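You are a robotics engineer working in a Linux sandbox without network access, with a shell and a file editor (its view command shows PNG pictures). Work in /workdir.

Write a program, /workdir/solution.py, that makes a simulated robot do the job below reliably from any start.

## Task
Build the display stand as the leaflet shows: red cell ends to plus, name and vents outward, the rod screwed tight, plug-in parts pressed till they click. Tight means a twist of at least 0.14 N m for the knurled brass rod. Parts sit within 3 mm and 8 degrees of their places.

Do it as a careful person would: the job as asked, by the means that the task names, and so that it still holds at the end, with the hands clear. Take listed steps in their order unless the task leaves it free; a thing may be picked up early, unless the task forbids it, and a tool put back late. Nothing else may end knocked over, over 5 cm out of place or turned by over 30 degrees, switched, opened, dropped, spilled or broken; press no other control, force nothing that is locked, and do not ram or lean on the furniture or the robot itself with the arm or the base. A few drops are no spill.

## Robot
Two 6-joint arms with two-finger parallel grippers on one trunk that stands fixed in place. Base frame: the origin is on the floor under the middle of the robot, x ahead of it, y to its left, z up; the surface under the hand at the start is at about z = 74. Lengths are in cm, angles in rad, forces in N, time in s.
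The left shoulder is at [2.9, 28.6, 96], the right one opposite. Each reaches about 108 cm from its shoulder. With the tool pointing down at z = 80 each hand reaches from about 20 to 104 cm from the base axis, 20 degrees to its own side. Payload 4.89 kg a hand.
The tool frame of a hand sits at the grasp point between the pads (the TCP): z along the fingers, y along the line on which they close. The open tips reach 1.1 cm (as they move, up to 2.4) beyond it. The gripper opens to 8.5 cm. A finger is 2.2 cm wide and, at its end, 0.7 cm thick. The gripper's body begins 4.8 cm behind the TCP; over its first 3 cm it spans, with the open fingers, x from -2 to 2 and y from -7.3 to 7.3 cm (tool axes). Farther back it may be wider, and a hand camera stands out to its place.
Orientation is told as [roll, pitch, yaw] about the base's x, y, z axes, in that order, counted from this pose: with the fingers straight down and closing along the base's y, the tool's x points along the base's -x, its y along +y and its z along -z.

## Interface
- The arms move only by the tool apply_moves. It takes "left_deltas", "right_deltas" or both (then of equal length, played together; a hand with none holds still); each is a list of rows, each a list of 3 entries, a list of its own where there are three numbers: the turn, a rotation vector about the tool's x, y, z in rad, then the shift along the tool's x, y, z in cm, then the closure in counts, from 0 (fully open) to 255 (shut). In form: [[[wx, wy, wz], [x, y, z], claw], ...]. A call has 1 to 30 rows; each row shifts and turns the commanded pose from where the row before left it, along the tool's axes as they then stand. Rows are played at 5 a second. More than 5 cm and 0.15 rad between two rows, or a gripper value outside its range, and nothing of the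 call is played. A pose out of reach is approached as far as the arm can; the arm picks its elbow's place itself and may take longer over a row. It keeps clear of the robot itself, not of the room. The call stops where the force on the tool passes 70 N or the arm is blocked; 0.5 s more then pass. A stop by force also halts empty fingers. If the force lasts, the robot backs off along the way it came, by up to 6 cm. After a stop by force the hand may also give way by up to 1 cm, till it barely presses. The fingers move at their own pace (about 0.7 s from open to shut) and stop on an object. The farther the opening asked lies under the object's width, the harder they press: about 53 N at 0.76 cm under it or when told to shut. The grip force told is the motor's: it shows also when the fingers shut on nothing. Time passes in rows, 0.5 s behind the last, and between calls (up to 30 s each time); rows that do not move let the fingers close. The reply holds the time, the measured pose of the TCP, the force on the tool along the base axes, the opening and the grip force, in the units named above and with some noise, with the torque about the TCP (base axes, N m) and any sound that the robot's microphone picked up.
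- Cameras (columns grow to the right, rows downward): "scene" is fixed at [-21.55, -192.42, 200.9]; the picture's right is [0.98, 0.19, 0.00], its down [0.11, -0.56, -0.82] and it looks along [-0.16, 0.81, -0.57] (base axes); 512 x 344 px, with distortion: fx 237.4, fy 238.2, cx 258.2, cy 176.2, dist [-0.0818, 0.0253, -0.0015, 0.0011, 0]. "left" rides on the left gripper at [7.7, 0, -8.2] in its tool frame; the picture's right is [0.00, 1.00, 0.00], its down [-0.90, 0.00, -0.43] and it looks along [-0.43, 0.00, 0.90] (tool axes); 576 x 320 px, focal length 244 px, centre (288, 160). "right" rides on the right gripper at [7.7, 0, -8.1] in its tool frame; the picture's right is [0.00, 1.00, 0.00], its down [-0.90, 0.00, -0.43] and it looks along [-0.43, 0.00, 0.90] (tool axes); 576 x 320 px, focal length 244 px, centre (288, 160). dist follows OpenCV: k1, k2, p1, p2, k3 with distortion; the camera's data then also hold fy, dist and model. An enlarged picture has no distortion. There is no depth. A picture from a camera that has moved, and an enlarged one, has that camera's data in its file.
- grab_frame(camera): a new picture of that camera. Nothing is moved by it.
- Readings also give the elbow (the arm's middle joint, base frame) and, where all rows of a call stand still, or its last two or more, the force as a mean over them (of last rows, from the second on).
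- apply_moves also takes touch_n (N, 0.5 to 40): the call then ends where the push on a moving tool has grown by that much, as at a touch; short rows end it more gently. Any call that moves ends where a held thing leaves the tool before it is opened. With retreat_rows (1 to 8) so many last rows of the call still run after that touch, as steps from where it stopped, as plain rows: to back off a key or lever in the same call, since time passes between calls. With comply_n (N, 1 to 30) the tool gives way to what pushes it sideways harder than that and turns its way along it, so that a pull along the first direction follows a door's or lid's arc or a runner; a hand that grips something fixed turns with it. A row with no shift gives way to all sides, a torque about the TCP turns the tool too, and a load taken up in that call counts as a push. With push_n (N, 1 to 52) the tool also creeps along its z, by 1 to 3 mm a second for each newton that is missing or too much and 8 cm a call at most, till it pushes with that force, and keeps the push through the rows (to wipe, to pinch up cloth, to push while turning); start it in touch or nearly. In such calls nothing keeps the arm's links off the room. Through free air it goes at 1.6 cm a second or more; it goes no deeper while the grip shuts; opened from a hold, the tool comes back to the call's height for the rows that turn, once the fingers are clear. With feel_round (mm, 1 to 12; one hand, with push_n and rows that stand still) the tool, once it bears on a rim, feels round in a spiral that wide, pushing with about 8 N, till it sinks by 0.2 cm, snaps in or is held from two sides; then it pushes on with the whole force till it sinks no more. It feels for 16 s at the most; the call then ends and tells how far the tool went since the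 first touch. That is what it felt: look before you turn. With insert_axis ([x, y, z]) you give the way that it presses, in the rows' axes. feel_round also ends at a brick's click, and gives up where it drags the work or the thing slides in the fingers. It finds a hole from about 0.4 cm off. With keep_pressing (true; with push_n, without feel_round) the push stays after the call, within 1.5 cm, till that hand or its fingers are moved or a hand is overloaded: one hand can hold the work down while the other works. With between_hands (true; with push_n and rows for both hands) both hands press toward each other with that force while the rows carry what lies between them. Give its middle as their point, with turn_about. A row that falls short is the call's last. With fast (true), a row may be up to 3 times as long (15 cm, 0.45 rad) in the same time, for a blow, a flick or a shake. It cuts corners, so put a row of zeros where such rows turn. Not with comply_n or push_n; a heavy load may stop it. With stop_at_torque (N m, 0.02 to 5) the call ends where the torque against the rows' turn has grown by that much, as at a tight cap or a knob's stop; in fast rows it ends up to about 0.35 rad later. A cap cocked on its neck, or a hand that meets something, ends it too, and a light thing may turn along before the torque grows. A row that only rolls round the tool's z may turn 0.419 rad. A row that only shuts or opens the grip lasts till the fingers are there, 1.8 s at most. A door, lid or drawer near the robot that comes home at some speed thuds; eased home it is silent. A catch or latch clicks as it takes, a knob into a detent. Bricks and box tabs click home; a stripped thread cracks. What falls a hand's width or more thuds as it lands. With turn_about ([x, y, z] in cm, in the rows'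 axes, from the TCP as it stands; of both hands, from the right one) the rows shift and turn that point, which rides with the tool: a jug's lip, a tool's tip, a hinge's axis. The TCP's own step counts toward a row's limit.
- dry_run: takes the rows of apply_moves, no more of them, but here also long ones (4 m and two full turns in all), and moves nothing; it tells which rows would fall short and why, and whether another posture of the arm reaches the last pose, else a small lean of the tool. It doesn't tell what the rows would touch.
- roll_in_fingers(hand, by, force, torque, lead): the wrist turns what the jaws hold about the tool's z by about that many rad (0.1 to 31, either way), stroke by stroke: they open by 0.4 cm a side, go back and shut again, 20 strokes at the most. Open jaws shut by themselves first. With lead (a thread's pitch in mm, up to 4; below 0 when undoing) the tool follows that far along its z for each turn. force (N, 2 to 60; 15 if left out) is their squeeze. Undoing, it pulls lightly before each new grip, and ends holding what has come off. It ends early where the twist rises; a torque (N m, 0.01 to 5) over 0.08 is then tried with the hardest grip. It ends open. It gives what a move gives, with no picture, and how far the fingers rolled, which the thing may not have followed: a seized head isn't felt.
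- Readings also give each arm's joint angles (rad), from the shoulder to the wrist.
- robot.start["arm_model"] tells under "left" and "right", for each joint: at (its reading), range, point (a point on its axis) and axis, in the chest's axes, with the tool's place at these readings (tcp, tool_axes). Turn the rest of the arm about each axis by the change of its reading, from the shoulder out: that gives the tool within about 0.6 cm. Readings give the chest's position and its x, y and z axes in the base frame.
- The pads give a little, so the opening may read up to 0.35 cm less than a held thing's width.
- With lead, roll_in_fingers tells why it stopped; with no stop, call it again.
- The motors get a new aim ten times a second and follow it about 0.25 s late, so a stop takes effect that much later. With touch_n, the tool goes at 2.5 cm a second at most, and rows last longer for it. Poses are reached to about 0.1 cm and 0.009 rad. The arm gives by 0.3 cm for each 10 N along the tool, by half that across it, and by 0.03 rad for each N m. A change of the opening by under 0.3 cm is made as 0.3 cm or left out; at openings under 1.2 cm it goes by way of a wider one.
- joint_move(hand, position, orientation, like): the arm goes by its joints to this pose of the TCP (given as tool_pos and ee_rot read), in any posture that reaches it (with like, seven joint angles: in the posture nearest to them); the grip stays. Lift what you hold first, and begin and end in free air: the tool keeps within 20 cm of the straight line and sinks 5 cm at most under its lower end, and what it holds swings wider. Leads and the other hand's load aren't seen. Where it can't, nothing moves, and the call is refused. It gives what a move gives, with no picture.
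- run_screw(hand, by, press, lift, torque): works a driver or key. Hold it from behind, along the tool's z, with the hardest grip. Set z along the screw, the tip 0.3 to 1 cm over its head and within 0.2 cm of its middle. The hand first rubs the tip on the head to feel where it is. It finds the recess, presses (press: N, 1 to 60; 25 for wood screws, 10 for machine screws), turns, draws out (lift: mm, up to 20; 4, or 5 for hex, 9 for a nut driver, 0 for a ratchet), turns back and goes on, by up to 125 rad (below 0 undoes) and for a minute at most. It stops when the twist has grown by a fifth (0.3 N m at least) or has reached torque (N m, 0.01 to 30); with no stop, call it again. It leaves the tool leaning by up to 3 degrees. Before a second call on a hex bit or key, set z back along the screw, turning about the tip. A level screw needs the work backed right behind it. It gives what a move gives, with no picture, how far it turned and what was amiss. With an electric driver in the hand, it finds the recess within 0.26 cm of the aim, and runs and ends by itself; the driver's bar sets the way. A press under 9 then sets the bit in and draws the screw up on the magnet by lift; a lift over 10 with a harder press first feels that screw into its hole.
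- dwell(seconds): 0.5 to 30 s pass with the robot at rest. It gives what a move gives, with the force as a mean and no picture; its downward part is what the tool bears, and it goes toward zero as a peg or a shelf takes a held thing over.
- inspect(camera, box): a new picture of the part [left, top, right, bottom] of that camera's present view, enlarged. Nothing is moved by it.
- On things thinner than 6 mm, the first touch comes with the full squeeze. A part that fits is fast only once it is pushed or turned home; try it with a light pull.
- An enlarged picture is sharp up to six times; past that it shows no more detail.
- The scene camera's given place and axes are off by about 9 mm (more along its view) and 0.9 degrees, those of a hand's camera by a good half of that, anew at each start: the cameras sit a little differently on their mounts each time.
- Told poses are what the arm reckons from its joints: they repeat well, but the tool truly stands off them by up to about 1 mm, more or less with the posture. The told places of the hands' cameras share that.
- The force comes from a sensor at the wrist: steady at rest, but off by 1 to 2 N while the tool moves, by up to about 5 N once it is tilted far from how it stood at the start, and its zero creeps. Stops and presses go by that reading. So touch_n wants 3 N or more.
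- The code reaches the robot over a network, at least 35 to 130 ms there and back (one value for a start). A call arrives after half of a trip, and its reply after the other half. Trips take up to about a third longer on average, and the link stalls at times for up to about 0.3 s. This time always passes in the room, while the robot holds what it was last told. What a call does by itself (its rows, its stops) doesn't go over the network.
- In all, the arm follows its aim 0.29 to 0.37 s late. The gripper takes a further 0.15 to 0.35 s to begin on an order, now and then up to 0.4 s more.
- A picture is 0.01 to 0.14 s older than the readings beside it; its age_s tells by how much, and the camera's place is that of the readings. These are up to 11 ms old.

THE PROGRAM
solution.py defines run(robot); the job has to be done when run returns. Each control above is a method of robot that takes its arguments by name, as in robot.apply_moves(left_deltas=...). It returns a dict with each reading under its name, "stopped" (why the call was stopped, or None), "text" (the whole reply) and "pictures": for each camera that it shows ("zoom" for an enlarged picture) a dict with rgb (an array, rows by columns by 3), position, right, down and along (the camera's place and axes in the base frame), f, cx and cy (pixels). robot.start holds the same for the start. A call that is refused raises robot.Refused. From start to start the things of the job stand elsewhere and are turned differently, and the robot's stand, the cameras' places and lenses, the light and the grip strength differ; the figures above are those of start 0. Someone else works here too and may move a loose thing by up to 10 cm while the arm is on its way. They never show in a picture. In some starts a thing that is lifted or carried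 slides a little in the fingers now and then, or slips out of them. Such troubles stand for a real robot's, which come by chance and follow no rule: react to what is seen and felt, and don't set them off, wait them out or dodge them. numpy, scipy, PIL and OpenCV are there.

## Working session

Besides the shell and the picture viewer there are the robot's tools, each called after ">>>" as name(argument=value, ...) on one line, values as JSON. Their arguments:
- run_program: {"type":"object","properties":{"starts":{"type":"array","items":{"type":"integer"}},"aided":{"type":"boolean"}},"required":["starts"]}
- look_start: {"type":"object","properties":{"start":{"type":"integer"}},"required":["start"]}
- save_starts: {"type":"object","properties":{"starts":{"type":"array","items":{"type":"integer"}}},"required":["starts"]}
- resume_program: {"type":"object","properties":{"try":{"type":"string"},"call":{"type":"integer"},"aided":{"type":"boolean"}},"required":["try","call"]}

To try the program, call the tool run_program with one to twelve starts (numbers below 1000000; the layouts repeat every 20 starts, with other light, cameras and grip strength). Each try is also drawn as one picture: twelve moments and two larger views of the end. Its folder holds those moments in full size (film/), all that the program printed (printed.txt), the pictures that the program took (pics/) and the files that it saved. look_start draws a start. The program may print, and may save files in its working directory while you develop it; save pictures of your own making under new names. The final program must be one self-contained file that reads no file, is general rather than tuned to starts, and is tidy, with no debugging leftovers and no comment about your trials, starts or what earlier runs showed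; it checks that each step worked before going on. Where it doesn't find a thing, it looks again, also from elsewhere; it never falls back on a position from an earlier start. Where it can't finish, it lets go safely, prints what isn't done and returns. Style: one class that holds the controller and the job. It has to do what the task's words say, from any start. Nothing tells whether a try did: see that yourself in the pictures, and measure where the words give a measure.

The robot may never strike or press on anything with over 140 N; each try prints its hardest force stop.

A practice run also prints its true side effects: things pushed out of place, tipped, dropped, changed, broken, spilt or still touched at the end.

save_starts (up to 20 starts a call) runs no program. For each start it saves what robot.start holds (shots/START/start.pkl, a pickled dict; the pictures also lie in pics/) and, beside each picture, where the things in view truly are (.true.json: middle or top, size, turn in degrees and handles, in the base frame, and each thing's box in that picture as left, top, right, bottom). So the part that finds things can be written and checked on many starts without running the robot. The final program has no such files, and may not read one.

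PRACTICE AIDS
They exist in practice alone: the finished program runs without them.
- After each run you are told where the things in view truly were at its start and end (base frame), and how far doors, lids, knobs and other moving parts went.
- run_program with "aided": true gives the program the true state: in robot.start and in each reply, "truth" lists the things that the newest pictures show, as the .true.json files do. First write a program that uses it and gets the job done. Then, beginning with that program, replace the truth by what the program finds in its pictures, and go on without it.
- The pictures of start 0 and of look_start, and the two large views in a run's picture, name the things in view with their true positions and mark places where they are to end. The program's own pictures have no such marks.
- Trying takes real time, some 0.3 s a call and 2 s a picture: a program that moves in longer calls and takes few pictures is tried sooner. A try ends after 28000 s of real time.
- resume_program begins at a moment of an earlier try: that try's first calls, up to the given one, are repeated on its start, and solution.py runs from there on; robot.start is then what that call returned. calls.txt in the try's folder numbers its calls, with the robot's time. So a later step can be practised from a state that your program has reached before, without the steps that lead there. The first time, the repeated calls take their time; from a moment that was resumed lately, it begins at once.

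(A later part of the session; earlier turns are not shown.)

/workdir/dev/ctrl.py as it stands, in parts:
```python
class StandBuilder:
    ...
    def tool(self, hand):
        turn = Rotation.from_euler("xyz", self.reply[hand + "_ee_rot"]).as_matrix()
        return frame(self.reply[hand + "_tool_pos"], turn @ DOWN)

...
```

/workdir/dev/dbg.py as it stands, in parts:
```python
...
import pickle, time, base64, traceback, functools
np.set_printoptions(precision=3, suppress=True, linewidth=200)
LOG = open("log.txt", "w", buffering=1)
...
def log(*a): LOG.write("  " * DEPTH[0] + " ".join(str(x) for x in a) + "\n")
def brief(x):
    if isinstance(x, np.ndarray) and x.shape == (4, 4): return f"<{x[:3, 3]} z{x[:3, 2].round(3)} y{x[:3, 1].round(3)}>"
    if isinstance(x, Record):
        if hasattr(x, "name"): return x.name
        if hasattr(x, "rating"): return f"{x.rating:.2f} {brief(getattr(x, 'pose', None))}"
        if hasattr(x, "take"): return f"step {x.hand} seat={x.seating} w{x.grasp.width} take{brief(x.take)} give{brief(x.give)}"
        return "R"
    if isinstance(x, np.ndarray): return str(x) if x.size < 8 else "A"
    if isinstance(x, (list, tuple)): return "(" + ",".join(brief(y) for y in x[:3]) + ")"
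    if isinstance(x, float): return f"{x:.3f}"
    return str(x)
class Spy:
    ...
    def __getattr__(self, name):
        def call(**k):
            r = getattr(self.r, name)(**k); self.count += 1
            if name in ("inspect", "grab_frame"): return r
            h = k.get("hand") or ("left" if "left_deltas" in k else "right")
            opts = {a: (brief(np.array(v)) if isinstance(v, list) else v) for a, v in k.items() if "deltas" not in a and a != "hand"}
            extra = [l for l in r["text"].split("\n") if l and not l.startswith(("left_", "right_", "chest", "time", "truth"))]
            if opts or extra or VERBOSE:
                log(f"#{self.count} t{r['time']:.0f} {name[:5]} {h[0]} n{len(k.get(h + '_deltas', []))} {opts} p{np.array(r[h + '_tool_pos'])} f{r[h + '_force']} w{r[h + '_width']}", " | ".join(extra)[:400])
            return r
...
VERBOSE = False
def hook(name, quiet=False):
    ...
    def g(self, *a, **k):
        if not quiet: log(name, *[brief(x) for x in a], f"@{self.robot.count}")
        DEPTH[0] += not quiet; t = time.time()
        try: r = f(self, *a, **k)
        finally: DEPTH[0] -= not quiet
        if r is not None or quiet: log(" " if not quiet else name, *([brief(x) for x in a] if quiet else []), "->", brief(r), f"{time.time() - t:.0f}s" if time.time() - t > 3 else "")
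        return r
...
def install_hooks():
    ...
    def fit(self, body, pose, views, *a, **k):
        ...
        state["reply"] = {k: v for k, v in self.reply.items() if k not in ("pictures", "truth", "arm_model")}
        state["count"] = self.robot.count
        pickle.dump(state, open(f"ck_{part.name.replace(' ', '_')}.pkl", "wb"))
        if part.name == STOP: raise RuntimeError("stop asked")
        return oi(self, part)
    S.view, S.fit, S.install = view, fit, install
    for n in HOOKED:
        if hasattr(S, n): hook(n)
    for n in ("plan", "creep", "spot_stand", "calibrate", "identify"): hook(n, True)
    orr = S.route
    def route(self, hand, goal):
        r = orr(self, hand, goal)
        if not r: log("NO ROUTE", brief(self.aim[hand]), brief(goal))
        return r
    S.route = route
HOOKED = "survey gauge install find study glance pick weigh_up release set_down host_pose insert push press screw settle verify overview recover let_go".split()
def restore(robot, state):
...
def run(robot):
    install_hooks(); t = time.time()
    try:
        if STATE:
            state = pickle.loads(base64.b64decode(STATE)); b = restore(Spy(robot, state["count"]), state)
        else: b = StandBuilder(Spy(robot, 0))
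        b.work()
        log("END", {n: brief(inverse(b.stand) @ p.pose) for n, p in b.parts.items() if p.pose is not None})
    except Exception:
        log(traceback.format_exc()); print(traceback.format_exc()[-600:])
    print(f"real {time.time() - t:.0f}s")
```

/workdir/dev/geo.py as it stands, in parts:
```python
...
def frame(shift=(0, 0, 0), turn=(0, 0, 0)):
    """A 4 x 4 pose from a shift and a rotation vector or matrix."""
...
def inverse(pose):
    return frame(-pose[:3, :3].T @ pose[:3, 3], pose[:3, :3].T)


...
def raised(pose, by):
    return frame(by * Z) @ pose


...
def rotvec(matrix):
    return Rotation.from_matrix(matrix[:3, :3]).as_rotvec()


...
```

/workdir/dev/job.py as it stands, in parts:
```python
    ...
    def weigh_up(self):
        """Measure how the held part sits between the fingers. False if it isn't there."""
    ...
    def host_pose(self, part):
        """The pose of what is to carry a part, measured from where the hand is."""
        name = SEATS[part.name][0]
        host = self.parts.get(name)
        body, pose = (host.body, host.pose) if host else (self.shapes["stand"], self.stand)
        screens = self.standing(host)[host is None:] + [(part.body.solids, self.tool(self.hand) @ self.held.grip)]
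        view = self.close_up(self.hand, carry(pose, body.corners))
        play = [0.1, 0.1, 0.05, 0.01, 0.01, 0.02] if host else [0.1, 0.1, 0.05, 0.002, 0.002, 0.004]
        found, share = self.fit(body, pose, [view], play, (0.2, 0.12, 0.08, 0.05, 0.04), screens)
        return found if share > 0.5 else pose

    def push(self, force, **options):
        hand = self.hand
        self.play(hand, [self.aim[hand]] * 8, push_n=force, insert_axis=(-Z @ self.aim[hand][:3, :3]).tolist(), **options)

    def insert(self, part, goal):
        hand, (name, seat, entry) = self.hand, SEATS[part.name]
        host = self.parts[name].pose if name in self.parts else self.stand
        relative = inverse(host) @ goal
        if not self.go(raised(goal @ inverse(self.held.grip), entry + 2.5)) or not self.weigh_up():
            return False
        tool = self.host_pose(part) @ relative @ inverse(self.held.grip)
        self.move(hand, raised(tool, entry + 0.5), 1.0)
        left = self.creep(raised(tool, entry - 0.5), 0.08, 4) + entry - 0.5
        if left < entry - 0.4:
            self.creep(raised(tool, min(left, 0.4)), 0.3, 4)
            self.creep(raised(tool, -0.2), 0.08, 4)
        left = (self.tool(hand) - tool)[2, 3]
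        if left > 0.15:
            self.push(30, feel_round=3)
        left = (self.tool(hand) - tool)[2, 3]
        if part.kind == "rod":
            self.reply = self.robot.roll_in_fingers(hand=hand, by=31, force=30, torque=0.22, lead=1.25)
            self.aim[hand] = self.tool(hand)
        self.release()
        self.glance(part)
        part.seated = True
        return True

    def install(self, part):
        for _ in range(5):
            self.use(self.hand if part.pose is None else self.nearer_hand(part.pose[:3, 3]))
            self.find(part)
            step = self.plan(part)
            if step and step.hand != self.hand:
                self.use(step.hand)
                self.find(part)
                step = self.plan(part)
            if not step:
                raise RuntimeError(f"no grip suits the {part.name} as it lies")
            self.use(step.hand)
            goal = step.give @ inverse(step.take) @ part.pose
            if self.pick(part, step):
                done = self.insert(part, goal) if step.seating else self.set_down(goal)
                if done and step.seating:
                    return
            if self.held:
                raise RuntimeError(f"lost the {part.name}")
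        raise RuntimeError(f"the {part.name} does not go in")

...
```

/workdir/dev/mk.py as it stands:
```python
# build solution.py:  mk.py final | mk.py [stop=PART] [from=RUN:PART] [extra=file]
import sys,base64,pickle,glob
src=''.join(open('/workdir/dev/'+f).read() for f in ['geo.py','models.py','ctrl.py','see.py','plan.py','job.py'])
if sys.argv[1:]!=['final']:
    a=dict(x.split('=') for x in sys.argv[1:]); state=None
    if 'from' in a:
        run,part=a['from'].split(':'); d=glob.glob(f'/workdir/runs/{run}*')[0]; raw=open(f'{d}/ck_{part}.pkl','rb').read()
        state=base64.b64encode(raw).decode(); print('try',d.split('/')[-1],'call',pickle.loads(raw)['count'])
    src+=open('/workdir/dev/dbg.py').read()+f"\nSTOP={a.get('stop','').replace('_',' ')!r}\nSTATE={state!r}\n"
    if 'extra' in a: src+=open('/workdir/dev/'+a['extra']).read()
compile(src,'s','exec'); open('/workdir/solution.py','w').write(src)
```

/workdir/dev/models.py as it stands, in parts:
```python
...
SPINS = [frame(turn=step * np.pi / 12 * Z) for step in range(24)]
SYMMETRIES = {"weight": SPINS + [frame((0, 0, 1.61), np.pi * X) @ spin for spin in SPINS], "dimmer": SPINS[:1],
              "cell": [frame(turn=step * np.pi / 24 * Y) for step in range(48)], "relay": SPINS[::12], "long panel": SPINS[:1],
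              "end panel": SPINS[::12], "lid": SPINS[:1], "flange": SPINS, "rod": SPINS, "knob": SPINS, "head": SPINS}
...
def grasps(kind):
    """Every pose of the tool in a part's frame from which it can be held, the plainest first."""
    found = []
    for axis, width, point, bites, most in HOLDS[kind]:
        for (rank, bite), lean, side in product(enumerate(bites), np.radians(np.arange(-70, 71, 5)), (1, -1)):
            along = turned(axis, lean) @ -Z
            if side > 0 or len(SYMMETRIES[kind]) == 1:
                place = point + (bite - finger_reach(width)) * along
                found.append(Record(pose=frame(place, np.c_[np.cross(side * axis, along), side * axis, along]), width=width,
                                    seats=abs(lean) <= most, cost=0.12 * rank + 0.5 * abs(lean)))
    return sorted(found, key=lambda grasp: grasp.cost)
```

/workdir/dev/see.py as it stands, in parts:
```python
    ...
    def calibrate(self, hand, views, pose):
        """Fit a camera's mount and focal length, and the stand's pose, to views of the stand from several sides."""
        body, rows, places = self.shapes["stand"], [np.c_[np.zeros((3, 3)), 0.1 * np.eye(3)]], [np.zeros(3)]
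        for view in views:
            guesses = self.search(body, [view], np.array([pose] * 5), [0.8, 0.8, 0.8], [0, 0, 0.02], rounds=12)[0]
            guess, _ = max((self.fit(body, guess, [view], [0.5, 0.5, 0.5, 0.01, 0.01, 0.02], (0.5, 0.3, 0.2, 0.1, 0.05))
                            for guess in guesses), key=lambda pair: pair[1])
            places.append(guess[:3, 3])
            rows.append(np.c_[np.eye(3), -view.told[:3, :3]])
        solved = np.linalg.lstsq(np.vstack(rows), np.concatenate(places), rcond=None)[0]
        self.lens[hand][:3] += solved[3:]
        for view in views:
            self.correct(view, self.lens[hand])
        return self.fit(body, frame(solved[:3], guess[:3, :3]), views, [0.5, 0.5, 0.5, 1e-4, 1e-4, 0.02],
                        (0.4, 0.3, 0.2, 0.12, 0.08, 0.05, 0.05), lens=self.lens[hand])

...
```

View /workdir/pics/v.png

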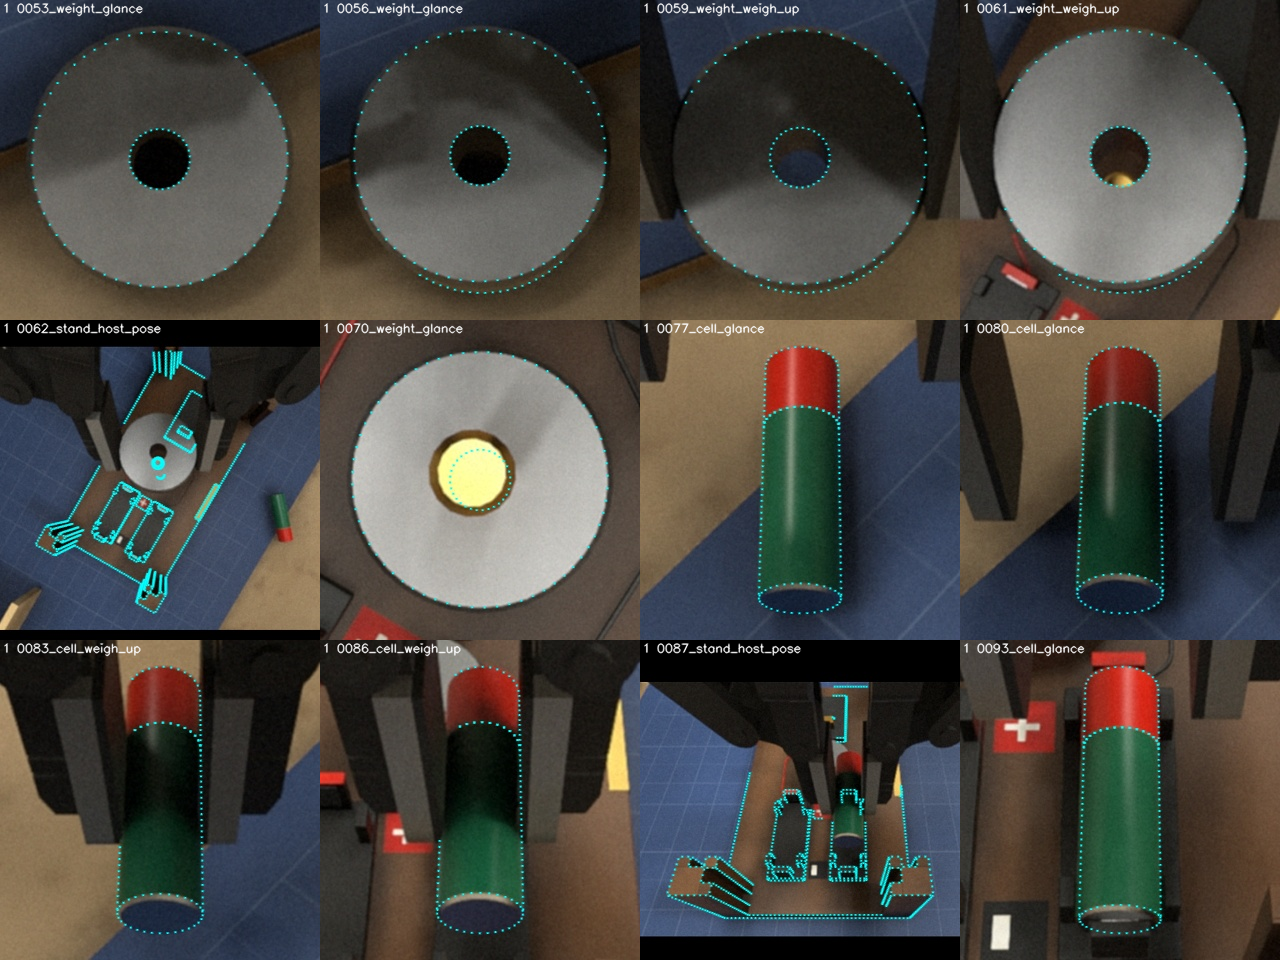

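```bash
cd /workdir/dev && python3 - <<'E'
s=open('dbg.py').read()
s=s.replace('''if l and not l.startswith(("left_", "right_", "chest", "time", "truth"))]''','''if l and not l.startswith(("left_", "right_", "chest", "time", "truth", "head pan")) and "joints allow" not in l]
            extra = [l.split("; the commanded")[0].replace("the force on the tool changed by as much as was asked", "TOUCH").replace(f" ({h} hand)", "").replace(f"the {h} tool went since the first touch", "went") for l in extra]
            opts.pop("insert_axis", 0)''')
s=s.replace('''            if opts or extra or VERBOSE:''','''            if (opts and list(opts) != ["touch_n"]) or extra or VERBOSE:''')
s=s.replace('''f"<{x[:3, 3]} z{x[:3, 2].round(3)} y{x[:3, 1].round(3)}>"''','''f"<{x[:3, 3].round(2)} {np.degrees(np.arccos(np.clip(x[2, 2], -1, 1))):.0f}>"''')
s=s.replace('''for n in ("plan", "creep", "spot_stand", "calibrate", "identify"): hook(n, True)''','''for n in ("plan", "calibrate"): hook(n, True)''')
s=s.replace('''if not quiet: log(name, *[brief(x) for x in a], f"@{self.robot.count}")''','''if not quiet: log(name, *[brief(x) for x in a[:1]], f"@{self.robot.count}")''')
s=s.replace('''if r is not None or quiet: log(''','''if (r is not None and r is not True) or quiet: log(''')
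s=s.replace('''HOOKED = "survey gauge install find study glance pick weigh_up release set_down host_pose insert push press screw settle verify overview recover let_go".split()''','''HOOKED = "survey install study pick set_down insert press screw verify recover let_go".split()''')
s=s.replace('''log("END", {n: brief(inverse(b.stand) @ p.pose) for n, p in b.parts.items() if p.pose is not None})''','''log("END")''')
s=s.replace('''    orr = S.route''','''    oc = S.creep
    def creep(self, goal, stride, force, *a, **k):
        r = oc(self, goal, stride, force, *a, **k)
        if self.held: log(f"creep {stride} {force} off {(self.tool(self.hand) - goal)[:3, 3].round(2)} rot {rotvec(self.tool(self.hand) @ inverse(goal))} z {self.tool(self.hand)[2, 3]:.2f} f{self.reply[self.hand + '_force']}")
        return r
    S.creep = creep
    orr = S.route''')
s=s.replace('np.set_printoptions(precision=3, suppress=True, linewidth=200)','np.set_printoptions(precision=3, suppress=True, linewidth=200, formatter={"float": lambda v: f"{v:.3f}".rstrip("0").replace("0.", ".", abs(v) < 1)})')
open('dbg.py','w').write(s)
s=open('see.py').read()
s=s.replace("frame(solved[:3], guess[:3, :3])","frame(solved[:3], rotvec(guess) * Z)")
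open('see.py','w').write(s)
s=open('models.py').read()
s=s.replace('''if side > 0 or len(SYMMETRIES[kind]) == 1:''','''if side > 0 or not any(np.allclose(turn, SPINS[12]) for turn in SYMMETRIES[kind]):''')
open('models.py','w').write(s)
s=open('job.py').read()
s=s.replace('''        if left < entry - 0.4:
            self.creep(raised(tool, min(left, 0.4)), 0.3, 4)
            self.creep(raised(tool, -0.2), 0.08, 4)
        left = (self.tool(hand) - tool)[2, 3]
        if left > 0.15:
            self.push(30, feel_round=3)
        left = (self.tool(hand) - tool)[2, 3]
''','''        fits = part.kind in ("cell", "dimmer", "relay", "knob", "head")
        if left > entry - 0.4 and part.kind != "rod":
            self.push(30 if fits else 10, feel_round=3)
        elif part.kind != "rod":
            self.creep(raised(tool, min(left, 0.4)), 0.3, 8)
            self.creep(raised(tool, -0.2), 0.08, 6)
        left = (self.tool(hand) - tool)[2, 3]
        if left > 0.15 and part.kind != "rod":
            self.push(30 if fits else 10)
        self.creep(self.aim[hand], 0.1, 4)
        print(part.name, (self.tool(hand) - tool)[:3, 3].round(2), end="; ")
''')
s=s.replace('''                raise RuntimeError(f"lost the {part.name}")''','''                if self.weigh_up():
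                    raise RuntimeError(f"stuck with the {part.name}")
                self.held = None''')
s=s.replace('''        return found if share > 0.5 else pose''','''        if share > 0.5 and not host:
            self.shift_stand(found)
        return found if share > 0.5 else pose

    def shift_stand(self, pose):
        shift = pose @ inverse(self.stand)
        for part in self.parts.values():
            if part.seated:
                part.pose = shift @ part.pose
        self.stands = {hand: shift @ stand for hand, stand in self.stands.items()}
        self.stand = pose''')
s=s.replace("[0.1, 0.1, 0.05, 0.002, 0.002, 0.004]\n        found, share = self.fit(body, pose, [view], play, (0.2, 0.12, 0.08, 0.05, 0.04), screens)","[0.15, 0.15, 0.03, 1e-4, 1e-4, 0.01]\n        found, share = self.fit(body, pose, [view], play, (0.35, 0.2, 0.12, 0.08, 0.05, 0.04), screens)")
open('job.py','w').write(s)
E
python3 mk.py stop=none
```

```text
(no output)
```

>>> run_program(starts=[0,4,6])

```text
start 0: the program ran to its end; ended at 29 s after 23 calls; force stops 0; side effects: none; picture: runs/012_start0/film.png
truly, at the start (base frame, cm): ballast weight middle [60.6, -4.8, 75.7], turned -97.0 degrees; name panel middle [77.0, 22.5, 77.1], turned -90.0 degrees; vent panel middle [82.0, 22.5, 77.1], turned -90.0 degrees; end panel middle [87.0, 28.0, 77.1], turned -90.0 degrees; end panel middle [87.0, 16.5, 77.1], turned -90.0 degrees; stand lid middle [83.1, -34.2, 75.8], turned -110.0 degrees; brass flange middle [70.0, -20.0, 75.4], turned -90.0 degrees; green cell middle [62.2, 11.8, 75.6], turned 53.0 degrees; green cell middle [66.9, 21.0, 75.6], turned -90.0 degrees; dimmer board middle [56.2, 22.3, 75.5], turned -68.0 degrees; orange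 relay middle [89.9, 34.7, 75.7], turned -15.0 degrees; knurled brass rod middle [68.8, -38.8, 75.8], turned 4.0 degrees; padded rod head middle [71.2, -31.8, 75.8], turned -154.0 degrees; dimmer knob middle [63.1, -23.5, 75.7], turned 113.0 degrees; stand floor middle [72.0, -3.0, 79.4], turned -90.0 degrees
truly, at the end (base frame, cm): ballast weight middle [60.6, -4.8, 75.7], turned -97.0 degrees; name panel middle [77.0, 22.5, 77.1], turned -90.0 degrees; vent panel middle [82.0, 22.5, 77.1], turned -90.0 degrees; end panel middle [87.0, 28.0, 77.1], turned -90.0 degrees; end panel middle [87.0, 16.5, 77.1], turned -90.0 degrees; stand lid middle [83.1, -34.2, 75.8], turned -110.0 degrees; brass flange middle [70.0, -20.0, 75.4], turned -90.0 degrees; green cell middle [62.2, 11.8, 75.6], turned 53.0 degrees; green cell middle [66.9, 21.0, 75.6], turned -90.0 degrees; dimmer board middle [56.2, 22.3, 75.5], turned -68.0 degrees; orange relay middle [89.9, 34.7, 75.7], turned -15.0 degrees; knurled brass rod middle [68.8, -38.8, 75.8], turned 4.0 degrees; padded rod head middle [71.2, -31.8, 75.8], turned -154.0 degrees; dimmer knob middle [63.1, -23.5, 75.7], turned 113.0 degrees; stand floor middle [72.0, -3.0, 79.4], turned -90.0 degrees; blue project board middle [74.5, -3.0, 74.9], turned -90.0 degrees
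    return format_function(a[index])
  File "solution.py", line 1317, in <lambda>
    np.set_printoptions(precision=3, suppress=True, linewidth=200, formatter={"float": lambda v: f"{v:.3f}".rstrip("0").replace("0.", ".", abs(v) < 1)})
                                                                                                 ~~~~~~~~~~~~~~~~~~~~~~~~~~~~~~^^^^^^^^^^^^^^^^^^^^^^^
TypeError: 'numpy.bool' object cannot be interpreted as an integer

real 25s

start 4: the program ran to its end; ended at 30 s after 23 calls; force stops 0; side effects: none; picture: runs/012_start4/film.png
truly, at the start (base frame, cm): ballast weight middle [52.3, -1.7, 75.7], turned 105.0 degrees; name panel middle [67.0, 17.5, 77.1], turned -90.0 degrees; vent panel middle [72.0, 17.5, 77.1], turned -90.0 degrees; end panel middle [77.0, 23.0, 77.1], turned -90.0 degrees; end panel middle [77.0, 11.5, 77.1], turned -90.0 degrees; stand lid middle [76.6, -42.1, 75.8], turned 157.0 degrees; brass flange middle [60.0, -25.0, 75.4], turned -90.0 degrees; orange relay middle [61.0, 25.5, 75.7], turned -90.0 degrees; knurled brass rod middle [55.6, -47.2, 75.5], turned -85.0 degrees; padded rod head middle [65.0, -22.2, 75.8], turned 93.0 degrees; blue t-shirt middle [79.7, 47.4, 78.4], its own corners (two of the hem, then the upper outer ends) [[78.9, 56.7, 74.3], [81.6, 46.3, 74.2], [66.9, 55.4, 75.2], [85.7, 54.2, 74.1]], the middle of its top edge [76.6, 36.3, 74.5], 12% lying open; stand floor middle [62.0, -8.0, 79.4], turned -90.0 degrees; blue project board middle [64.5, -8.0, 74.9], turned -90.0 degrees; stand leaflet middle [93.0, -5.9, 87.3], turned -90.0 degrees
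truly, at the end (base frame, cm): ballast weight middle [52.3, -1.7, 75.7], turned 105.0 degrees; name panel middle [67.0, 17.5, 77.1], turned -90.0 degrees; vent panel middle [72.0, 17.5, 77.1], turned -90.0 degrees; end panel middle [77.0, 23.0, 77.1], turned -90.0 degrees; end panel middle [77.0, 11.5, 77.1], turned -90.0 degrees; stand lid middle [76.6, -42.1, 75.8], turned 157.0 degrees; brass flange middle [60.0, -25.0, 75.4], turned -90.0 degrees; green cell middle [51.3, -10.7, 75.6], turned -81.0 degrees; orange relay middle [61.0, 25.5, 75.7], turned -90.0 degrees; knurled brass rod middle [55.6, -47.2, 75.5], turned -85.0 degrees; padded rod head middle [65.0, -22.2, 75.8], turned 93.0 degrees; dimmer knob middle [47.8, -28.3, 75.4], turned -15.0 degrees; stand floor middle [62.0, -8.0, 79.4], turned -90.0 degrees; blue project board middle [64.5, -8.0, 74.9], turned -90.0 degrees; stand leaflet middle [93.0, -5.9, 87.3], turned -90.0 degrees; black project board middle [59.5, -8.0, 51.5], turned -90.0 degrees
    return format_function(a[index])
  File "solution.py", line 1317, in <lambda>
    np.set_printoptions(precision=3, suppress=True, linewidth=200, formatter={"float": lambda v: f"{v:.3f}".rstrip("0").replace("0.", ".", abs(v) < 1)})
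                                                                                                 ~~~~~~~~~~~~~~~~~~~~~~~~~~~~~~^^^^^^^^^^^^^^^^^^^^^^^
TypeError: 'numpy.bool' object cannot be interpreted as an integer

real 25s

start 6: the program ran to its end; ended at 29 s after 23 calls; force stops 0; side effects: none; picture: runs/012_start6/film.png
truly, at the start (base frame, cm): ballast weight middle [60.8, -6.9, 75.7], turned -70.0 degrees; name panel middle [77.0, 27.5, 77.1], turned -90.0 degrees; vent panel middle [82.0, 27.5, 77.1], turned -90.0 degrees; end panel middle [87.0, 33.0, 77.1], turned -90.0 degrees; end panel middle [87.0, 21.5, 77.1], turned -90.0 degrees; stand lid middle [81.5, -24.5, 75.8], turned -90.0 degrees; brass flange middle [70.0, -15.0, 75.4], turned -90.0 degrees; green cell middle [69.3, 17.4, 75.6], turned 6.0 degrees; green cell middle [47.7, 21.1, 74.7], turned 17.0 degrees; dimmer board middle [61.1, 35.6, 76.0], turned -166.0 degrees; orange relay middle [75.9, 40.7, 75.7], turned 77.0 degrees; knurled brass rod middle [72.5, -33.8, 75.8], turned -111.0 degrees; padded rod head middle [71.6, -23.0, 75.8], turned -115.0 degrees; stand floor middle [72.0, 2.0, 79.4], turned -90.0 degrees; blue project board middle [74.5, 2.0, 74.9], turned -90.0 degrees
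truly, at the end (base frame, cm): ballast weight middle [60.8, -6.9, 75.7], turned -70.0 degrees; name panel middle [77.0, 27.5, 77.1], turned -90.0 degrees; vent panel middle [82.0, 27.5, 77.1], turned -90.0 degrees; end panel middle [87.0, 33.0, 77.1], turned -90.0 degrees; end panel middle [87.0, 21.5, 77.1], turned -90.0 degrees; stand lid middle [81.5, -24.5, 75.8], turned -90.0 degrees; brass flange middle [70.0, -15.0, 75.4], turned -90.0 degrees; green cell middle [69.3, 17.4, 75.6], turned 6.0 degrees; green cell middle [47.7, 21.1, 74.7], turned 17.0 degrees; dimmer board middle [61.1, 35.6, 76.0], turned -166.0 degrees; orange relay middle [75.9, 40.7, 75.7], turned 77.0 degrees; knurled brass rod middle [72.5, -33.8, 75.8], turned -111.0 degrees; padded rod head middle [71.6, -23.0, 75.8], turned -115.0 degrees; dimmer knob middle [44.1, -20.5, 74.8], turned -163.0 degrees; stand floor middle [72.0, 2.0, 79.4], turned -90.0 degrees; blue project board middle [74.5, 2.0, 74.9], turned -90.0 degrees
    return format_function(a[index])
  File "solution.py", line 1317, in <lambda>
    np.set_printoptions(precision=3, suppress=True, linewidth=200, formatter={"float": lambda v: f"{v:.3f}".rstrip("0").replace("0.", ".", abs(v) < 1)})
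                                                                                                 ~~~~~~~~~~~~~~~~~~~~~~~~~~~~~~^^^^^^^^^^^^^^^^^^^^^^^
TypeError: 'numpy.bool' object cannot be interpreted as an integer

real 25s
```

```bash
cd /workdir/dev && sed -i 's/"\.", abs(v) < 1)/".", int(abs(v) < 1))/' dbg.py && python3 mk.py stop=none && cd /tmp && python3 -c "
exec(open('/workdir/solution.py').read()); print(brief(frame((1,0.5,-.25))))"
```

```text
<[1. .5 -.25] 0>
```

>>> run_program(starts=[0,4])

```text
start 0: the program ran to its end; ended at 558 s after 317 calls; force stops 0; side effects: none; picture: runs/013_start0/film.png
truly, at the start (base frame, cm): ballast weight middle [60.6, -4.8, 75.7], turned -97.0 degrees; name panel middle [77.0, 22.5, 77.1], turned -90.0 degrees; vent panel middle [82.0, 22.5, 77.1], turned -90.0 degrees; end panel middle [87.0, 28.0, 77.1], turned -90.0 degrees; end panel middle [87.0, 16.5, 77.1], turned -90.0 degrees; stand lid middle [83.1, -34.2, 75.8], turned -110.0 degrees; brass flange middle [70.0, -20.0, 75.4], turned -90.0 degrees; green cell middle [62.2, 11.8, 75.6], turned 53.0 degrees; green cell middle [66.9, 21.0, 75.6], turned -90.0 degrees; dimmer board middle [56.2, 22.3, 75.5], turned -68.0 degrees; orange relay middle [89.9, 34.7, 75.7], turned -15.0 degrees; knurled brass rod middle [68.8, -38.8, 75.8], turned 4.0 degrees; padded rod head middle [71.2, -31.8, 75.8], turned -154.0 degrees; dimmer knob middle [63.1, -23.5, 75.7], turned 113.0 degrees; stand floor middle [72.0, -3.0, 79.4], turned -90.0 degrees
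truly, at the end (base frame, cm): ballast weight middle [72.1, -3.1, 76.7], turned -164.0 degrees; name panel middle [67.2, -3.0, 78.1], turned 90.0 degrees; vent panel middle [76.9, -3.0, 78.1], turned -90.0 degrees; end panel middle [72.0, 6.6, 78.1], turned 180.0 degrees; end panel middle [72.1, -12.6, 78.1], turned 0.0 degrees; stand lid middle [72.1, -3.0, 81.2], turned -90.0 degrees; brass flange middle [70.0, -20.0, 75.4], turned -90.0 degrees; green cell middle [74.0, 2.5, 77.0], turned -90.0 degrees; green cell middle [70.2, 2.5, 77.0], turned -90.0 degrees; dimmer board middle [72.1, -9.0, 79.0], turned -90.0 degrees; orange relay middle [72.1, -10.5, 77.8], turned -90.0 degrees; knurled brass rod middle [68.8, -38.8, 75.8], turned 4.0 degrees; padded rod head middle [71.2, -31.8, 75.8], turned -154.0 degrees; dimmer knob middle [63.1, -23.5, 75.7], turned 113.0 degrees; stand floor middle [72.1, -3.0, 79.4], turned -90.0 degrees; blue project board middle [74.5, -3.0, 74.9], turned -90.0 degrees
weight [.09 -.09 .01]; front cell [.03 -.02 -.21]; back cell [.01 .08 .05]; dimmer [.01 -.02 .02]; relay [-.13 -.08 .08]; name panel [-.01 .04 .13]; vent panel [.05 -.01 .12]; left panel [-.04 .02 2.27]; right panel [-.06 .02 .13]; lid [.04 .04 2.13]; Stopped: no grip suits the flange as it lies
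real 993s

start 4: the program ran to its end; ended at 559 s after 314 calls; force stops 0; side effects: none; picture: runs/013_start4/film.png
truly, at the start (base frame, cm): ballast weight middle [52.3, -1.7, 75.7], turned 105.0 degrees; name panel middle [67.0, 17.5, 77.1], turned -90.0 degrees; vent panel middle [72.0, 17.5, 77.1], turned -90.0 degrees; end panel middle [77.0, 23.0, 77.1], turned -90.0 degrees; end panel middle [77.0, 11.5, 77.1], turned -90.0 degrees; stand lid middle [76.6, -42.1, 75.8], turned 157.0 degrees; brass flange middle [60.0, -25.0, 75.4], turned -90.0 degrees; orange relay middle [61.0, 25.5, 75.7], turned -90.0 degrees; knurled brass rod middle [55.6, -47.2, 75.5], turned -85.0 degrees; padded rod head middle [65.0, -22.2, 75.8], turned 93.0 degrees; blue t-shirt middle [79.7, 47.4, 78.4], its own corners (two of the hem, then the upper outer ends) [[78.9, 56.7, 74.3], [81.6, 46.3, 74.2], [66.9, 55.4, 75.2], [85.7, 54.2, 74.1]], the middle of its top edge [76.6, 36.3, 74.5], 12% lying open; stand floor middle [62.0, -8.0, 79.4], turned -90.0 degrees; blue project board middle [64.5, -8.0, 74.9], turned -90.0 degrees; stand leaflet middle [93.0, -5.9, 87.3], turned -90.0 degrees
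truly, at the end (base frame, cm): name panel middle [57.1, -7.8, 78.1], turned 90.0 degrees; vent panel middle [66.7, -8.0, 78.1], turned 90.0 degrees; end panel middle [62.0, 1.7, 78.1], turned 0.0 degrees; end panel middle [61.8, -17.6, 78.1], turned 0.0 degrees; stand lid middle [61.9, -7.9, 81.2], turned -90.0 degrees; brass flange middle [60.0, -25.0, 75.4], turned -90.0 degrees; dimmer board middle [61.8, -13.9, 79.2], turned -93.0 degrees; orange relay middle [61.7, -15.4, 77.6], turned 89.0 degrees; knurled brass rod middle [55.6, -47.3, 75.4], turned -145.0 degrees; padded rod head middle [65.0, -22.2, 75.8], turned 93.0 degrees; stand floor middle [61.9, -7.9, 79.4], turned -90.0 degrees; blue project board middle [64.5, -8.0, 74.9], turned -90.0 degrees; stand leaflet middle [93.0, -5.9, 87.3], turned -90.0 degrees
weight [.01 .01 .01]; front cell [.06 -.06 .03]; back cell [.02 .12 .09]; dimmer [-.11 .06 .3]; relay [-.25 .16 -.15]; name panel [-.01 .01 .22]; vent panel [-.04 .01 1.99]; left panel [.04 -.04 4.35]; right panel [-.07 -.06 .71]; lid [.14 .02 2.16]; Stopped: no grip suits the flange as it lies
real 1129s
```

```bash
cd /workdir/runs && cut -c1-200 013_start0/log.txt | grep -v -e "study" -e "^      -> [01]" -e "plan " | sed 's/^ *//; s/ apply / /'
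```

```text
survey @0
calibrate left (R,R,R) <[72.2 -3.27 74.9] 0> -> (<[72.01 -2.99 74.87] 0>,0.8998689) 
fit[gauge] stand #8 share 0.89 match 0.79 moved [.001 . -.] [. . -.]
calibrate right (R,R,R) <[72.01 -2.99 74.87] 0> -> (<[71.98 -2.99 74.87] 0>,0.8970989) 
fit[gauge] stand #31 share 0.90 match 0.76 moved [.004 .001 .01] [-. . -.]
install weight @46
-> 1.23 <[60.58 -4.79 74.89] 0> 10s
pick weight @50
fit[glance] weight #53 share 1.00 match 0.80 moved [.008 .035 .002] [.002 -.001 -.005]
fit[glance] weight #56 share 0.98 match 0.46 moved [.035 -.004 -.002] [. .004 -.003]
fit[weigh_up] weight #59 share 0.96 match 0.63 moved [.029 .053 .036] [.012 -.091 .001]
insert weight @59
fit[weigh_up] weight #61 share 0.99 match 0.81 moved [-.035 .027 -.058] [.044 .034 .001]
fit[host_pose] stand #62 share 0.87 match 0.35 moved [.027 .01 -.005] [-. . -.]
creep 0.08 4 off [-.01 .02 .03] rot [-.001 -.001 .003] z 86.44 f[-0.2, -0.2, -0.3]
#65 t113 r n25 {'touch_n': 8} p[72.52 -3.93 85.32] f[-0.2, -0.7, -0.7] w3.94 stopped in row 7: TOUCH
creep 0.3 8 off [. -. 6.06] rot [-.001 -.001 .003] z 85.32 f[-0.2, -0.7, -0.7]
#68 t132 r n25 {'touch_n': 6} p[72.61 -4.02 78.87] f[-1.1, 0.4, 0.6] w3.94 stopped in row 25: TOUCH
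creep 0.08 6 off [.09 -.09 .21] rot [-. -. .003] z 78.87 f[-1.1, 0.4, 0.6]
creep 0.1 4 off [. . .] rot [-.002 -.001 -.001] z 78.87 f[-0.8, -0.1, 0.2]
fit[glance] weight #72 share 1.00 match -0.55 moved [-.027 .017 .023] [-.001 -.001 .004]
install front cell @72
-> 1.24 <[66.96 21.06 75.6] 3> 4s
pick front cell @77
fit[glance] cell #80 share 0.98 match 0.86 moved [-.007 -.026 .004] [.003 .001 .002]
fit[glance] cell #83 share 0.93 match 0.74 moved [.012 -.052 .009] [-.001 -.002 .001]
fit[weigh_up] cell #86 share 0.90 match 0.44 moved [-.023 .018 -.016] [.001 .001 -.002]
insert front cell @86
fit[weigh_up] cell #88 share 0.97 match 0.49 moved [.01 .03 -.005] [.004 . .001]
fit[host_pose] stand #89 share 0.86 match 0.53 moved [.004 -.015 -.017] [-. . .001]
creep 0.08 4 off [-.01 -.01 .08] rot [.002 .002 .002] z 79.67 f[0.3, -0.8, 2.4]
creep 0.3 8 off [.01 -.01 .17] rot [.002 .002 .002] z 79.56 f[-0.2, -2.4, 5.7]
#93 t173 l n10 {'touch_n': 6} p[70.13 2.52 79.45] f[0.2, -0.1, 0.9] w1.39 stopped in row 7: TOUCH
creep 0.08 6 off [-.01 -.02 .66] rot [-. .001 -.006] z 79.45 f[0.2, -0.1, 0.9]
#94 t175 l n8 {'push_n': 30} p[70.16 2.52 78.8] f[-6.6, 1.0, 28.2] w1.39 heard: snap
creep 0.1 4 off [.01 . -.02] rot [. . .] z 78.78 f[-6.5, 1.1, 27.3]
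fit[glance] cell #98 share 0.76 match 0.89 moved [-.007 .162 .101] [.013 .003 .]
install back cell @98
-> 1.28 <[62.19 11.79 75.6] 11> 4s
pick back cell @102
fit[glance] cell #105 share 0.96 match 0.83 moved [-.007 -.024 .026] [-.008 .005 -.]
fit[glance] cell #108 share 0.94 match 0.74 moved [.002 -.021 -.016] [.003 -.003 .]
fit[weigh_up] cell #111 share 0.94 match 0.58 moved [-.03 .003 -.005] [-.01 .007 -.002]
insert back cell @111
fit[weigh_up] cell #113 share 0.92 match 0.43 moved [-.031 .019 .004] [.003 . -.002]
fit[host_pose] stand #114 share 0.91 match 0.60 moved [-.005 -.009 .013] [-. . -.]
#116 t210 l n14 {'touch_n': 4} p[73.93 2.54 79.75] f[0.4, 0.2, 0.2] w1.39 stopped in row 13: TOUCH
creep 0.08 4 off [.02 .1 .11] rot [-.002 .002 .] z 79.75 f[0.4, 0.2, 0.2]
#117 t215 l n8 {'push_n': 30, 'feel_round': 3} p[73.92 2.52 79.09] f[-1.0, 0.7, 2.3] w1.39 went: [-0.04, -0.01, -0.51] | heard: snap | stopped in row 8: it sank and bears again, or is held f
creep 0.1 4 off [. . .] rot [. . .] z 79.09 f[-0.1, 0.0, 0.4]
fit[glance] cell #121 share 0.96 match 0.84 moved [.003 -.018 .021] [.016 .002 .003]
install dimmer @121
-> 1.05 <[58.42 23.21 76.76] 118> 5s
pick dimmer @125
fit[glance] dimmer #128 share 0.74 match 0.38 moved [.012 -.054 -.026] [.007 .007 .004]
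fit[glance] dimmer #131 share 0.80 match 0.22 moved [-.041 -.001 -.016] [.003 -.004 -.002]
fit[weigh_up] dimmer #134 share 0.63 match 0.05 moved [-.005 .004 .008] [-.005 -.002 -.002]
set_down <[52.03 3. 73.96] 0> @134
fit[weigh_up] dimmer #136 share 0.60 match 0.23 moved [.007 .018 .013] [.009 -. -.001]
creep 0.45 6 off [-.04 .01 .03] rot [.003 -.001 -.006] z 78.69 f[0.2, -1.0, -0.1]
#138 t250 l n12 {'touch_n': 3} p[53.27 .92 78.3] f[0.3, -0.4, 0.6] w0.88 stopped in row 8: TOUCH
creep 0.08 3 off [-.04 -. .44] rot [.003 -.001 -.004] z 78.30 f[0.3, -0.4, 0.6]
-> 1.07 <[51.98 3.03 73.93] 0> 6s
pick dimmer @144
fit[glance] dimmer #147 share 0.71 match 0.74 moved [-.007 -.024 .036] [-.005 -.001 .]
fit[glance] dimmer #150 share 0.79 match 0.58 moved [-.01 .031 .016] [.007 .003 .001]
fit[weigh_up] dimmer #153 share 0.78 match 0.41 moved [.001 .009 -.008] [-.003 .008 -.002]
insert dimmer @153
fit[weigh_up] dimmer #155 share 0.81 match 0.53 moved [.015 .01 .014] [-.003 -.001 -.001]
fit[host_pose] stand #156 share 0.94 match 0.37 moved [.008 -.016 -.004] [. . -.]
creep 0.08 4 off [-. -.02 .08] rot [-. . .004] z 79.72 f[0.1, -0.5, -0.2]
creep 0.3 8 off [-. -.02 -.] rot [-. . .004] z 79.72 f[-0.1, -0.9, 0.0]
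creep 0.08 6 off [.02 -.06 .38] rot [-.006 -.002 .004] z 79.62 f[-1.1, 0.4, 5.5]
#161 t288 l n8 {'push_n': 30} p[72.05 -7.72 79.46] f[-7.1, 1.8, 29.6] w2.01 heard: snap
creep 0.1 4 off [.01 . .] rot [. . .] z 79.46 f[-7.2, 2.5, 30.4]
fit[glance] dimmer #165 share 0.78 match 0.66 moved [-.029 .002 .034] [.007 .005 -.001]
install relay @165
-> 1.07 <[89.9 34.73 74.92] 0> 12s
pick relay @169
fit[glance] relay #172 share 1.00 match 0.94 moved [.017 -.01 -.065] [-.004 -.003 .007]
fit[glance] relay #175 share 0.97 match 0.95 moved [.019 .014 -.054] [.001 -.005 .001]
fit[weigh_up] relay #178 share 1.00 match 0.40 moved [-.005 .018 .022] [.003 .002 -.005]
insert relay @178
fit[weigh_up] relay #180 share 1.00 match 0.47 moved [-.024 -.022 .009] [.006 -.002 .001]
fit[host_pose] dimmer #181 share 0.84 match 0.28 moved [.023 .042 .061] [-.003 -.004 -.005]
#183 t323 l n14 {'touch_n': 4} p[72.09 -10.97 80.53] f[-0.6, -0.8, 0.5] w1.5 stopped in row 12: TOUCH
creep 0.08 4 off [.05 -.01 .39] rot [-.002 .002 .002] z 80.53 f[-0.6, -0.8, 0.5]
#184 t332 l n8 {'push_n': 30, 'feel_round': 3} p[71.91 -11.05 80.16] f[0.8, 0.4, 1.4] w1.5 went: [-0.18, -0.09, -0.27] | stopped in row 8: it sank and bears again, or is held from two sides
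creep 0.1 4 off [. .01 .01] rot [-.002 -. .] z 80.17 f[-0.2, 0.5, 0.6]
fit[glance] relay #188 share 0.86 match 0.12 moved [.01 .038 .036] [.02 .008 -.]
install name panel @188
-> 1.17 <[77.05 22.48 74.95] 1> 5s
pick name panel @192
fit[glance] long panel #195 share 1.00 match 0.31 moved [.034 .037 .004] [.007 .003 .001]
fit[glance] long panel #198 share 1.00 match 0.19 moved [-.007 -. .029] [-.003 .003 -.]
fit[weigh_up] long panel #201 share 1.00 match 0.13 moved [-.001 -. -.008] [-.007 -. .002]
insert name panel @201
fit[weigh_up] long panel #204 share 1.00 match 0.19 moved [.028 . .011] [. -.003 .002]
fit[host_pose] stand #205 share 0.90 match 0.20 moved [.015 -.024 .004] [. . .]
creep 0.08 4 off [.02 .02 -.02] rot [.006 .001 -.] z 84.49 f[0.6, -0.8, 0.2]
creep 0.3 8 off [.02 .06 -.04] rot [-.003 . -.] z 80.97 f[0.2, -0.4, 0.6]
#209 t377 l n9 {'touch_n': 6} p[67.26 .11 80.74] f[0.4, -0.2, 1.9] w0.61 stopped in row 9: TOUCH
creep 0.08 6 off [-.01 .05 .33] rot [.002 -.004 .] z 80.74 f[0.4, -0.2, 1.9]
creep 0.1 4 off [. -.01 .] rot [. . .] z 80.74 f[0.6, -0.4, 0.9]
fit[glance] long panel #213 share 1.00 match 0.41 moved [-.021 -.038 .] [-.007 .001 -.]
install vent panel @213
-> 1.12 <[82.06 22.48 75.] 1> 5s
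pick vent panel @217
fit[glance] long panel #220 share 0.98 match 0.48 moved [.044 .045 .006] [-.011 .004 .001]
fit[glance] long panel #223 share 0.98 match 0.18 moved [-.008 .009 -.002] [.011 .001 .]
fit[weigh_up] long panel #226 share 0.94 match 0.13 moved [-.005 -.03 .027] [.028 -.001 .001]
insert vent panel @226
fit[weigh_up] long panel #228 share 1.00 match 0.11 moved [.013 .028 .022] [.001 .005 .]
fit[host_pose] stand #229 share 0.82 match 0.17 moved [-.022 .025 -.006] [. . .001]
creep 0.08 4 off [.01 .02 -.07] rot [.001 . -.004] z 84.61 f[-0.8, -0.5, 0.1]
creep 0.3 8 off [-. .03 -.03] rot [.005 .001 -.005] z 81.15 f[-0.1, -4.6, 1.6]
creep 0.08 6 off [.05 -.02 .32] rot [.013 -.001 -.001] z 80.90 f[-0.7, -3.1, 5.3]
creep 0.1 4 off [.03 -. .19] rot [.008 -. -.] z 80.90 f[-0.8, -2.1, 5.4]
fit[glance] long panel #237 share 0.98 match 0.35 moved [.009 .018 .015] [-.001 .001 -.]
install left panel @237
-> 1.08 <[87.07 27.98 74.88] 1> 6s
pick left panel @242
fit[glance] end panel #245 share 0.98 match 0.44 moved [.04 -.013 .015] [.001 -.004 .001]
fit[glance] end panel #248 share 0.97 match 0.32 moved [-.05 -.046 .004] [-.002 .016 .001]
fit[weigh_up] end panel #251 share 0.89 match 0.11 moved [-.002 .006 .022] [-.006 -.009 -.]
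insert left panel @251
fit[weigh_up] end panel #253 share 0.92 match 0.11 moved [-.02 . -.02] [-.002 .001 .007]
fit[host_pose] stand #254 share 0.83 match 0.15 moved [.031 -.006 -.007] [. -. -.001]
creep 0.08 4 off [-.04 .03 -.05] rot [.006 -.001 .002] z 85.00 f[-1.0, -0.5, 1.6]
#257 t454 l n13 {'touch_n': 8} p[72.12 6.55 84.93] f[-0.2, -0.1, -0.4] w0.61 stopped in row 3: TOUCH
creep 0.3 8 off [-.05 . 3.38] rot [.006 -.001 .002] z 84.93 f[-0.2, -0.1, -0.4]
#258 t455 l n30 {'touch_n': 6} p[72.13 6.56 84.92] f[0.0, -0.4, -0.2] w0.61 stopped in row 4: TOUCH
creep 0.08 6 off [-.04 .01 3.97] rot [.001 .002 .006] z 84.92 f[0.0, -0.4, -0.2]
#259 t458 l n8 {'push_n': 10} p[72.13 6.57 83.43] f[-1.6, 2.6, 2.0] w0.61 
creep 0.1 4 off [. . -.01] rot [. . .] z 83.42 f[-1.4, 2.4, 2.0]
fit[glance] end panel #263 share 0.45 match 0.27 moved [-.053 -.028 -.014] [.002 -.006 -.005]
install right panel @263
-> 1.06 <[87.06 16.51 74.95] 1> 4s
pick right panel @267
fit[glance] end panel #270 share 0.98 match 0.49 moved [.012 .078 .001] [.009 -. .]
fit[glance] end panel #273 share 0.97 match 0.14 moved [-.017 . -.019] [-.001 .011 -.]
fit[weigh_up] end panel #276 share 0.84 match 0.04 moved [.004 .01 -.033] [-.002 .001 .001]
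insert right panel @276
fit[weigh_up] end panel #278 share 0.89 match 0.08 moved [-.017 .009 -.017] [.004 .009 .002]
fit[host_pose] stand #279 share 0.72 match 0.11 moved [.019 .022 .005] [. -. .]
creep 0.08 4 off [-.07 -.01 -.01] rot [-.001 -.005 .002] z 85.17 f[0.4, -0.6, 0.3]
creep 0.3 8 off [-.07 -.03 -.04] rot [-.001 .003 .001] z 81.64 f[-3.0, -0.6, 1.8]
creep 0.08 6 off [-.06 .02 .33] rot [-.001 .004 .001] z 81.41 f[-0.9, -0.5, 6.4]
creep 0.1 4 off [-.03 .01 .2] rot [-.002 .002 .002] z 81.41 f[-1.0, -0.5, 6.6]
fit[glance] end panel #287 share 1.00 match 0.38 moved [-.003 -.006 .016] [.002 .014 -.003]
install lid @287
-> 1.19 <[83.08 -34.19 74.87] 0> 5s
pick lid @292
fit[glance] lid #295 share 0.98 match 0.61 moved [-.009 -.033 -.02] [.002 -.004 -.]
fit[glance] lid #298 share 0.96 match 0.55 moved [-.02 .023 -.007] [.001 -.002 -.001]
fit[weigh_up] lid #301 share 0.93 match 0.53 moved [-.008 .033 .084] [-.008 -.001 -.002]
insert lid @301
fit[weigh_up] lid #303 share 0.93 match 0.61 moved [.01 .037 .035] [. . .001]
fit[host_pose] stand #304 share 0.00 match -0.64 moved [. . .] [. . .]
creep 0.08 4 off [.04 .04 -.] rot [.002 -.002 .002] z 86.32 f[0.0, 0.3, -1.4]
#307 t542 r n11 {'touch_n': 8} p[72.11 -3.06 85.3] f[0.1, 0.5, 0.5] w4.79 stopped in row 7: TOUCH
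creep 0.3 8 off [.01 .03 1.73] rot [.002 -.002 .002] z 85.30 f[0.1, 0.5, 0.5]
#308 t543 r n30 {'touch_n': 6} p[72.11 -3.06 85.3] f[0.5, 0.6, 0.6] w4.79 stopped in row 5: TOUCH
creep 0.08 6 off [.01 .03 2.33] rot [.002 -.002 .002] z 85.30 f[0.5, 0.6, 0.6]
#309 t546 r n8 {'push_n': 10} p[72.14 -3.05 85.3] f[-1.6, -0.5, 10.0] w4.79 
creep 0.1 4 off [. . .] rot [. . .] z 85.30 f[-1.8, -0.5, 10.1]
fit[glance] lid #313 share 0.14 match 0.25 moved [.053 -.014 .003] [.009 -.004 -.]
install flange @313
-> 1.21 <[69.99 -20.01 74.89] 0> 5s
END
```

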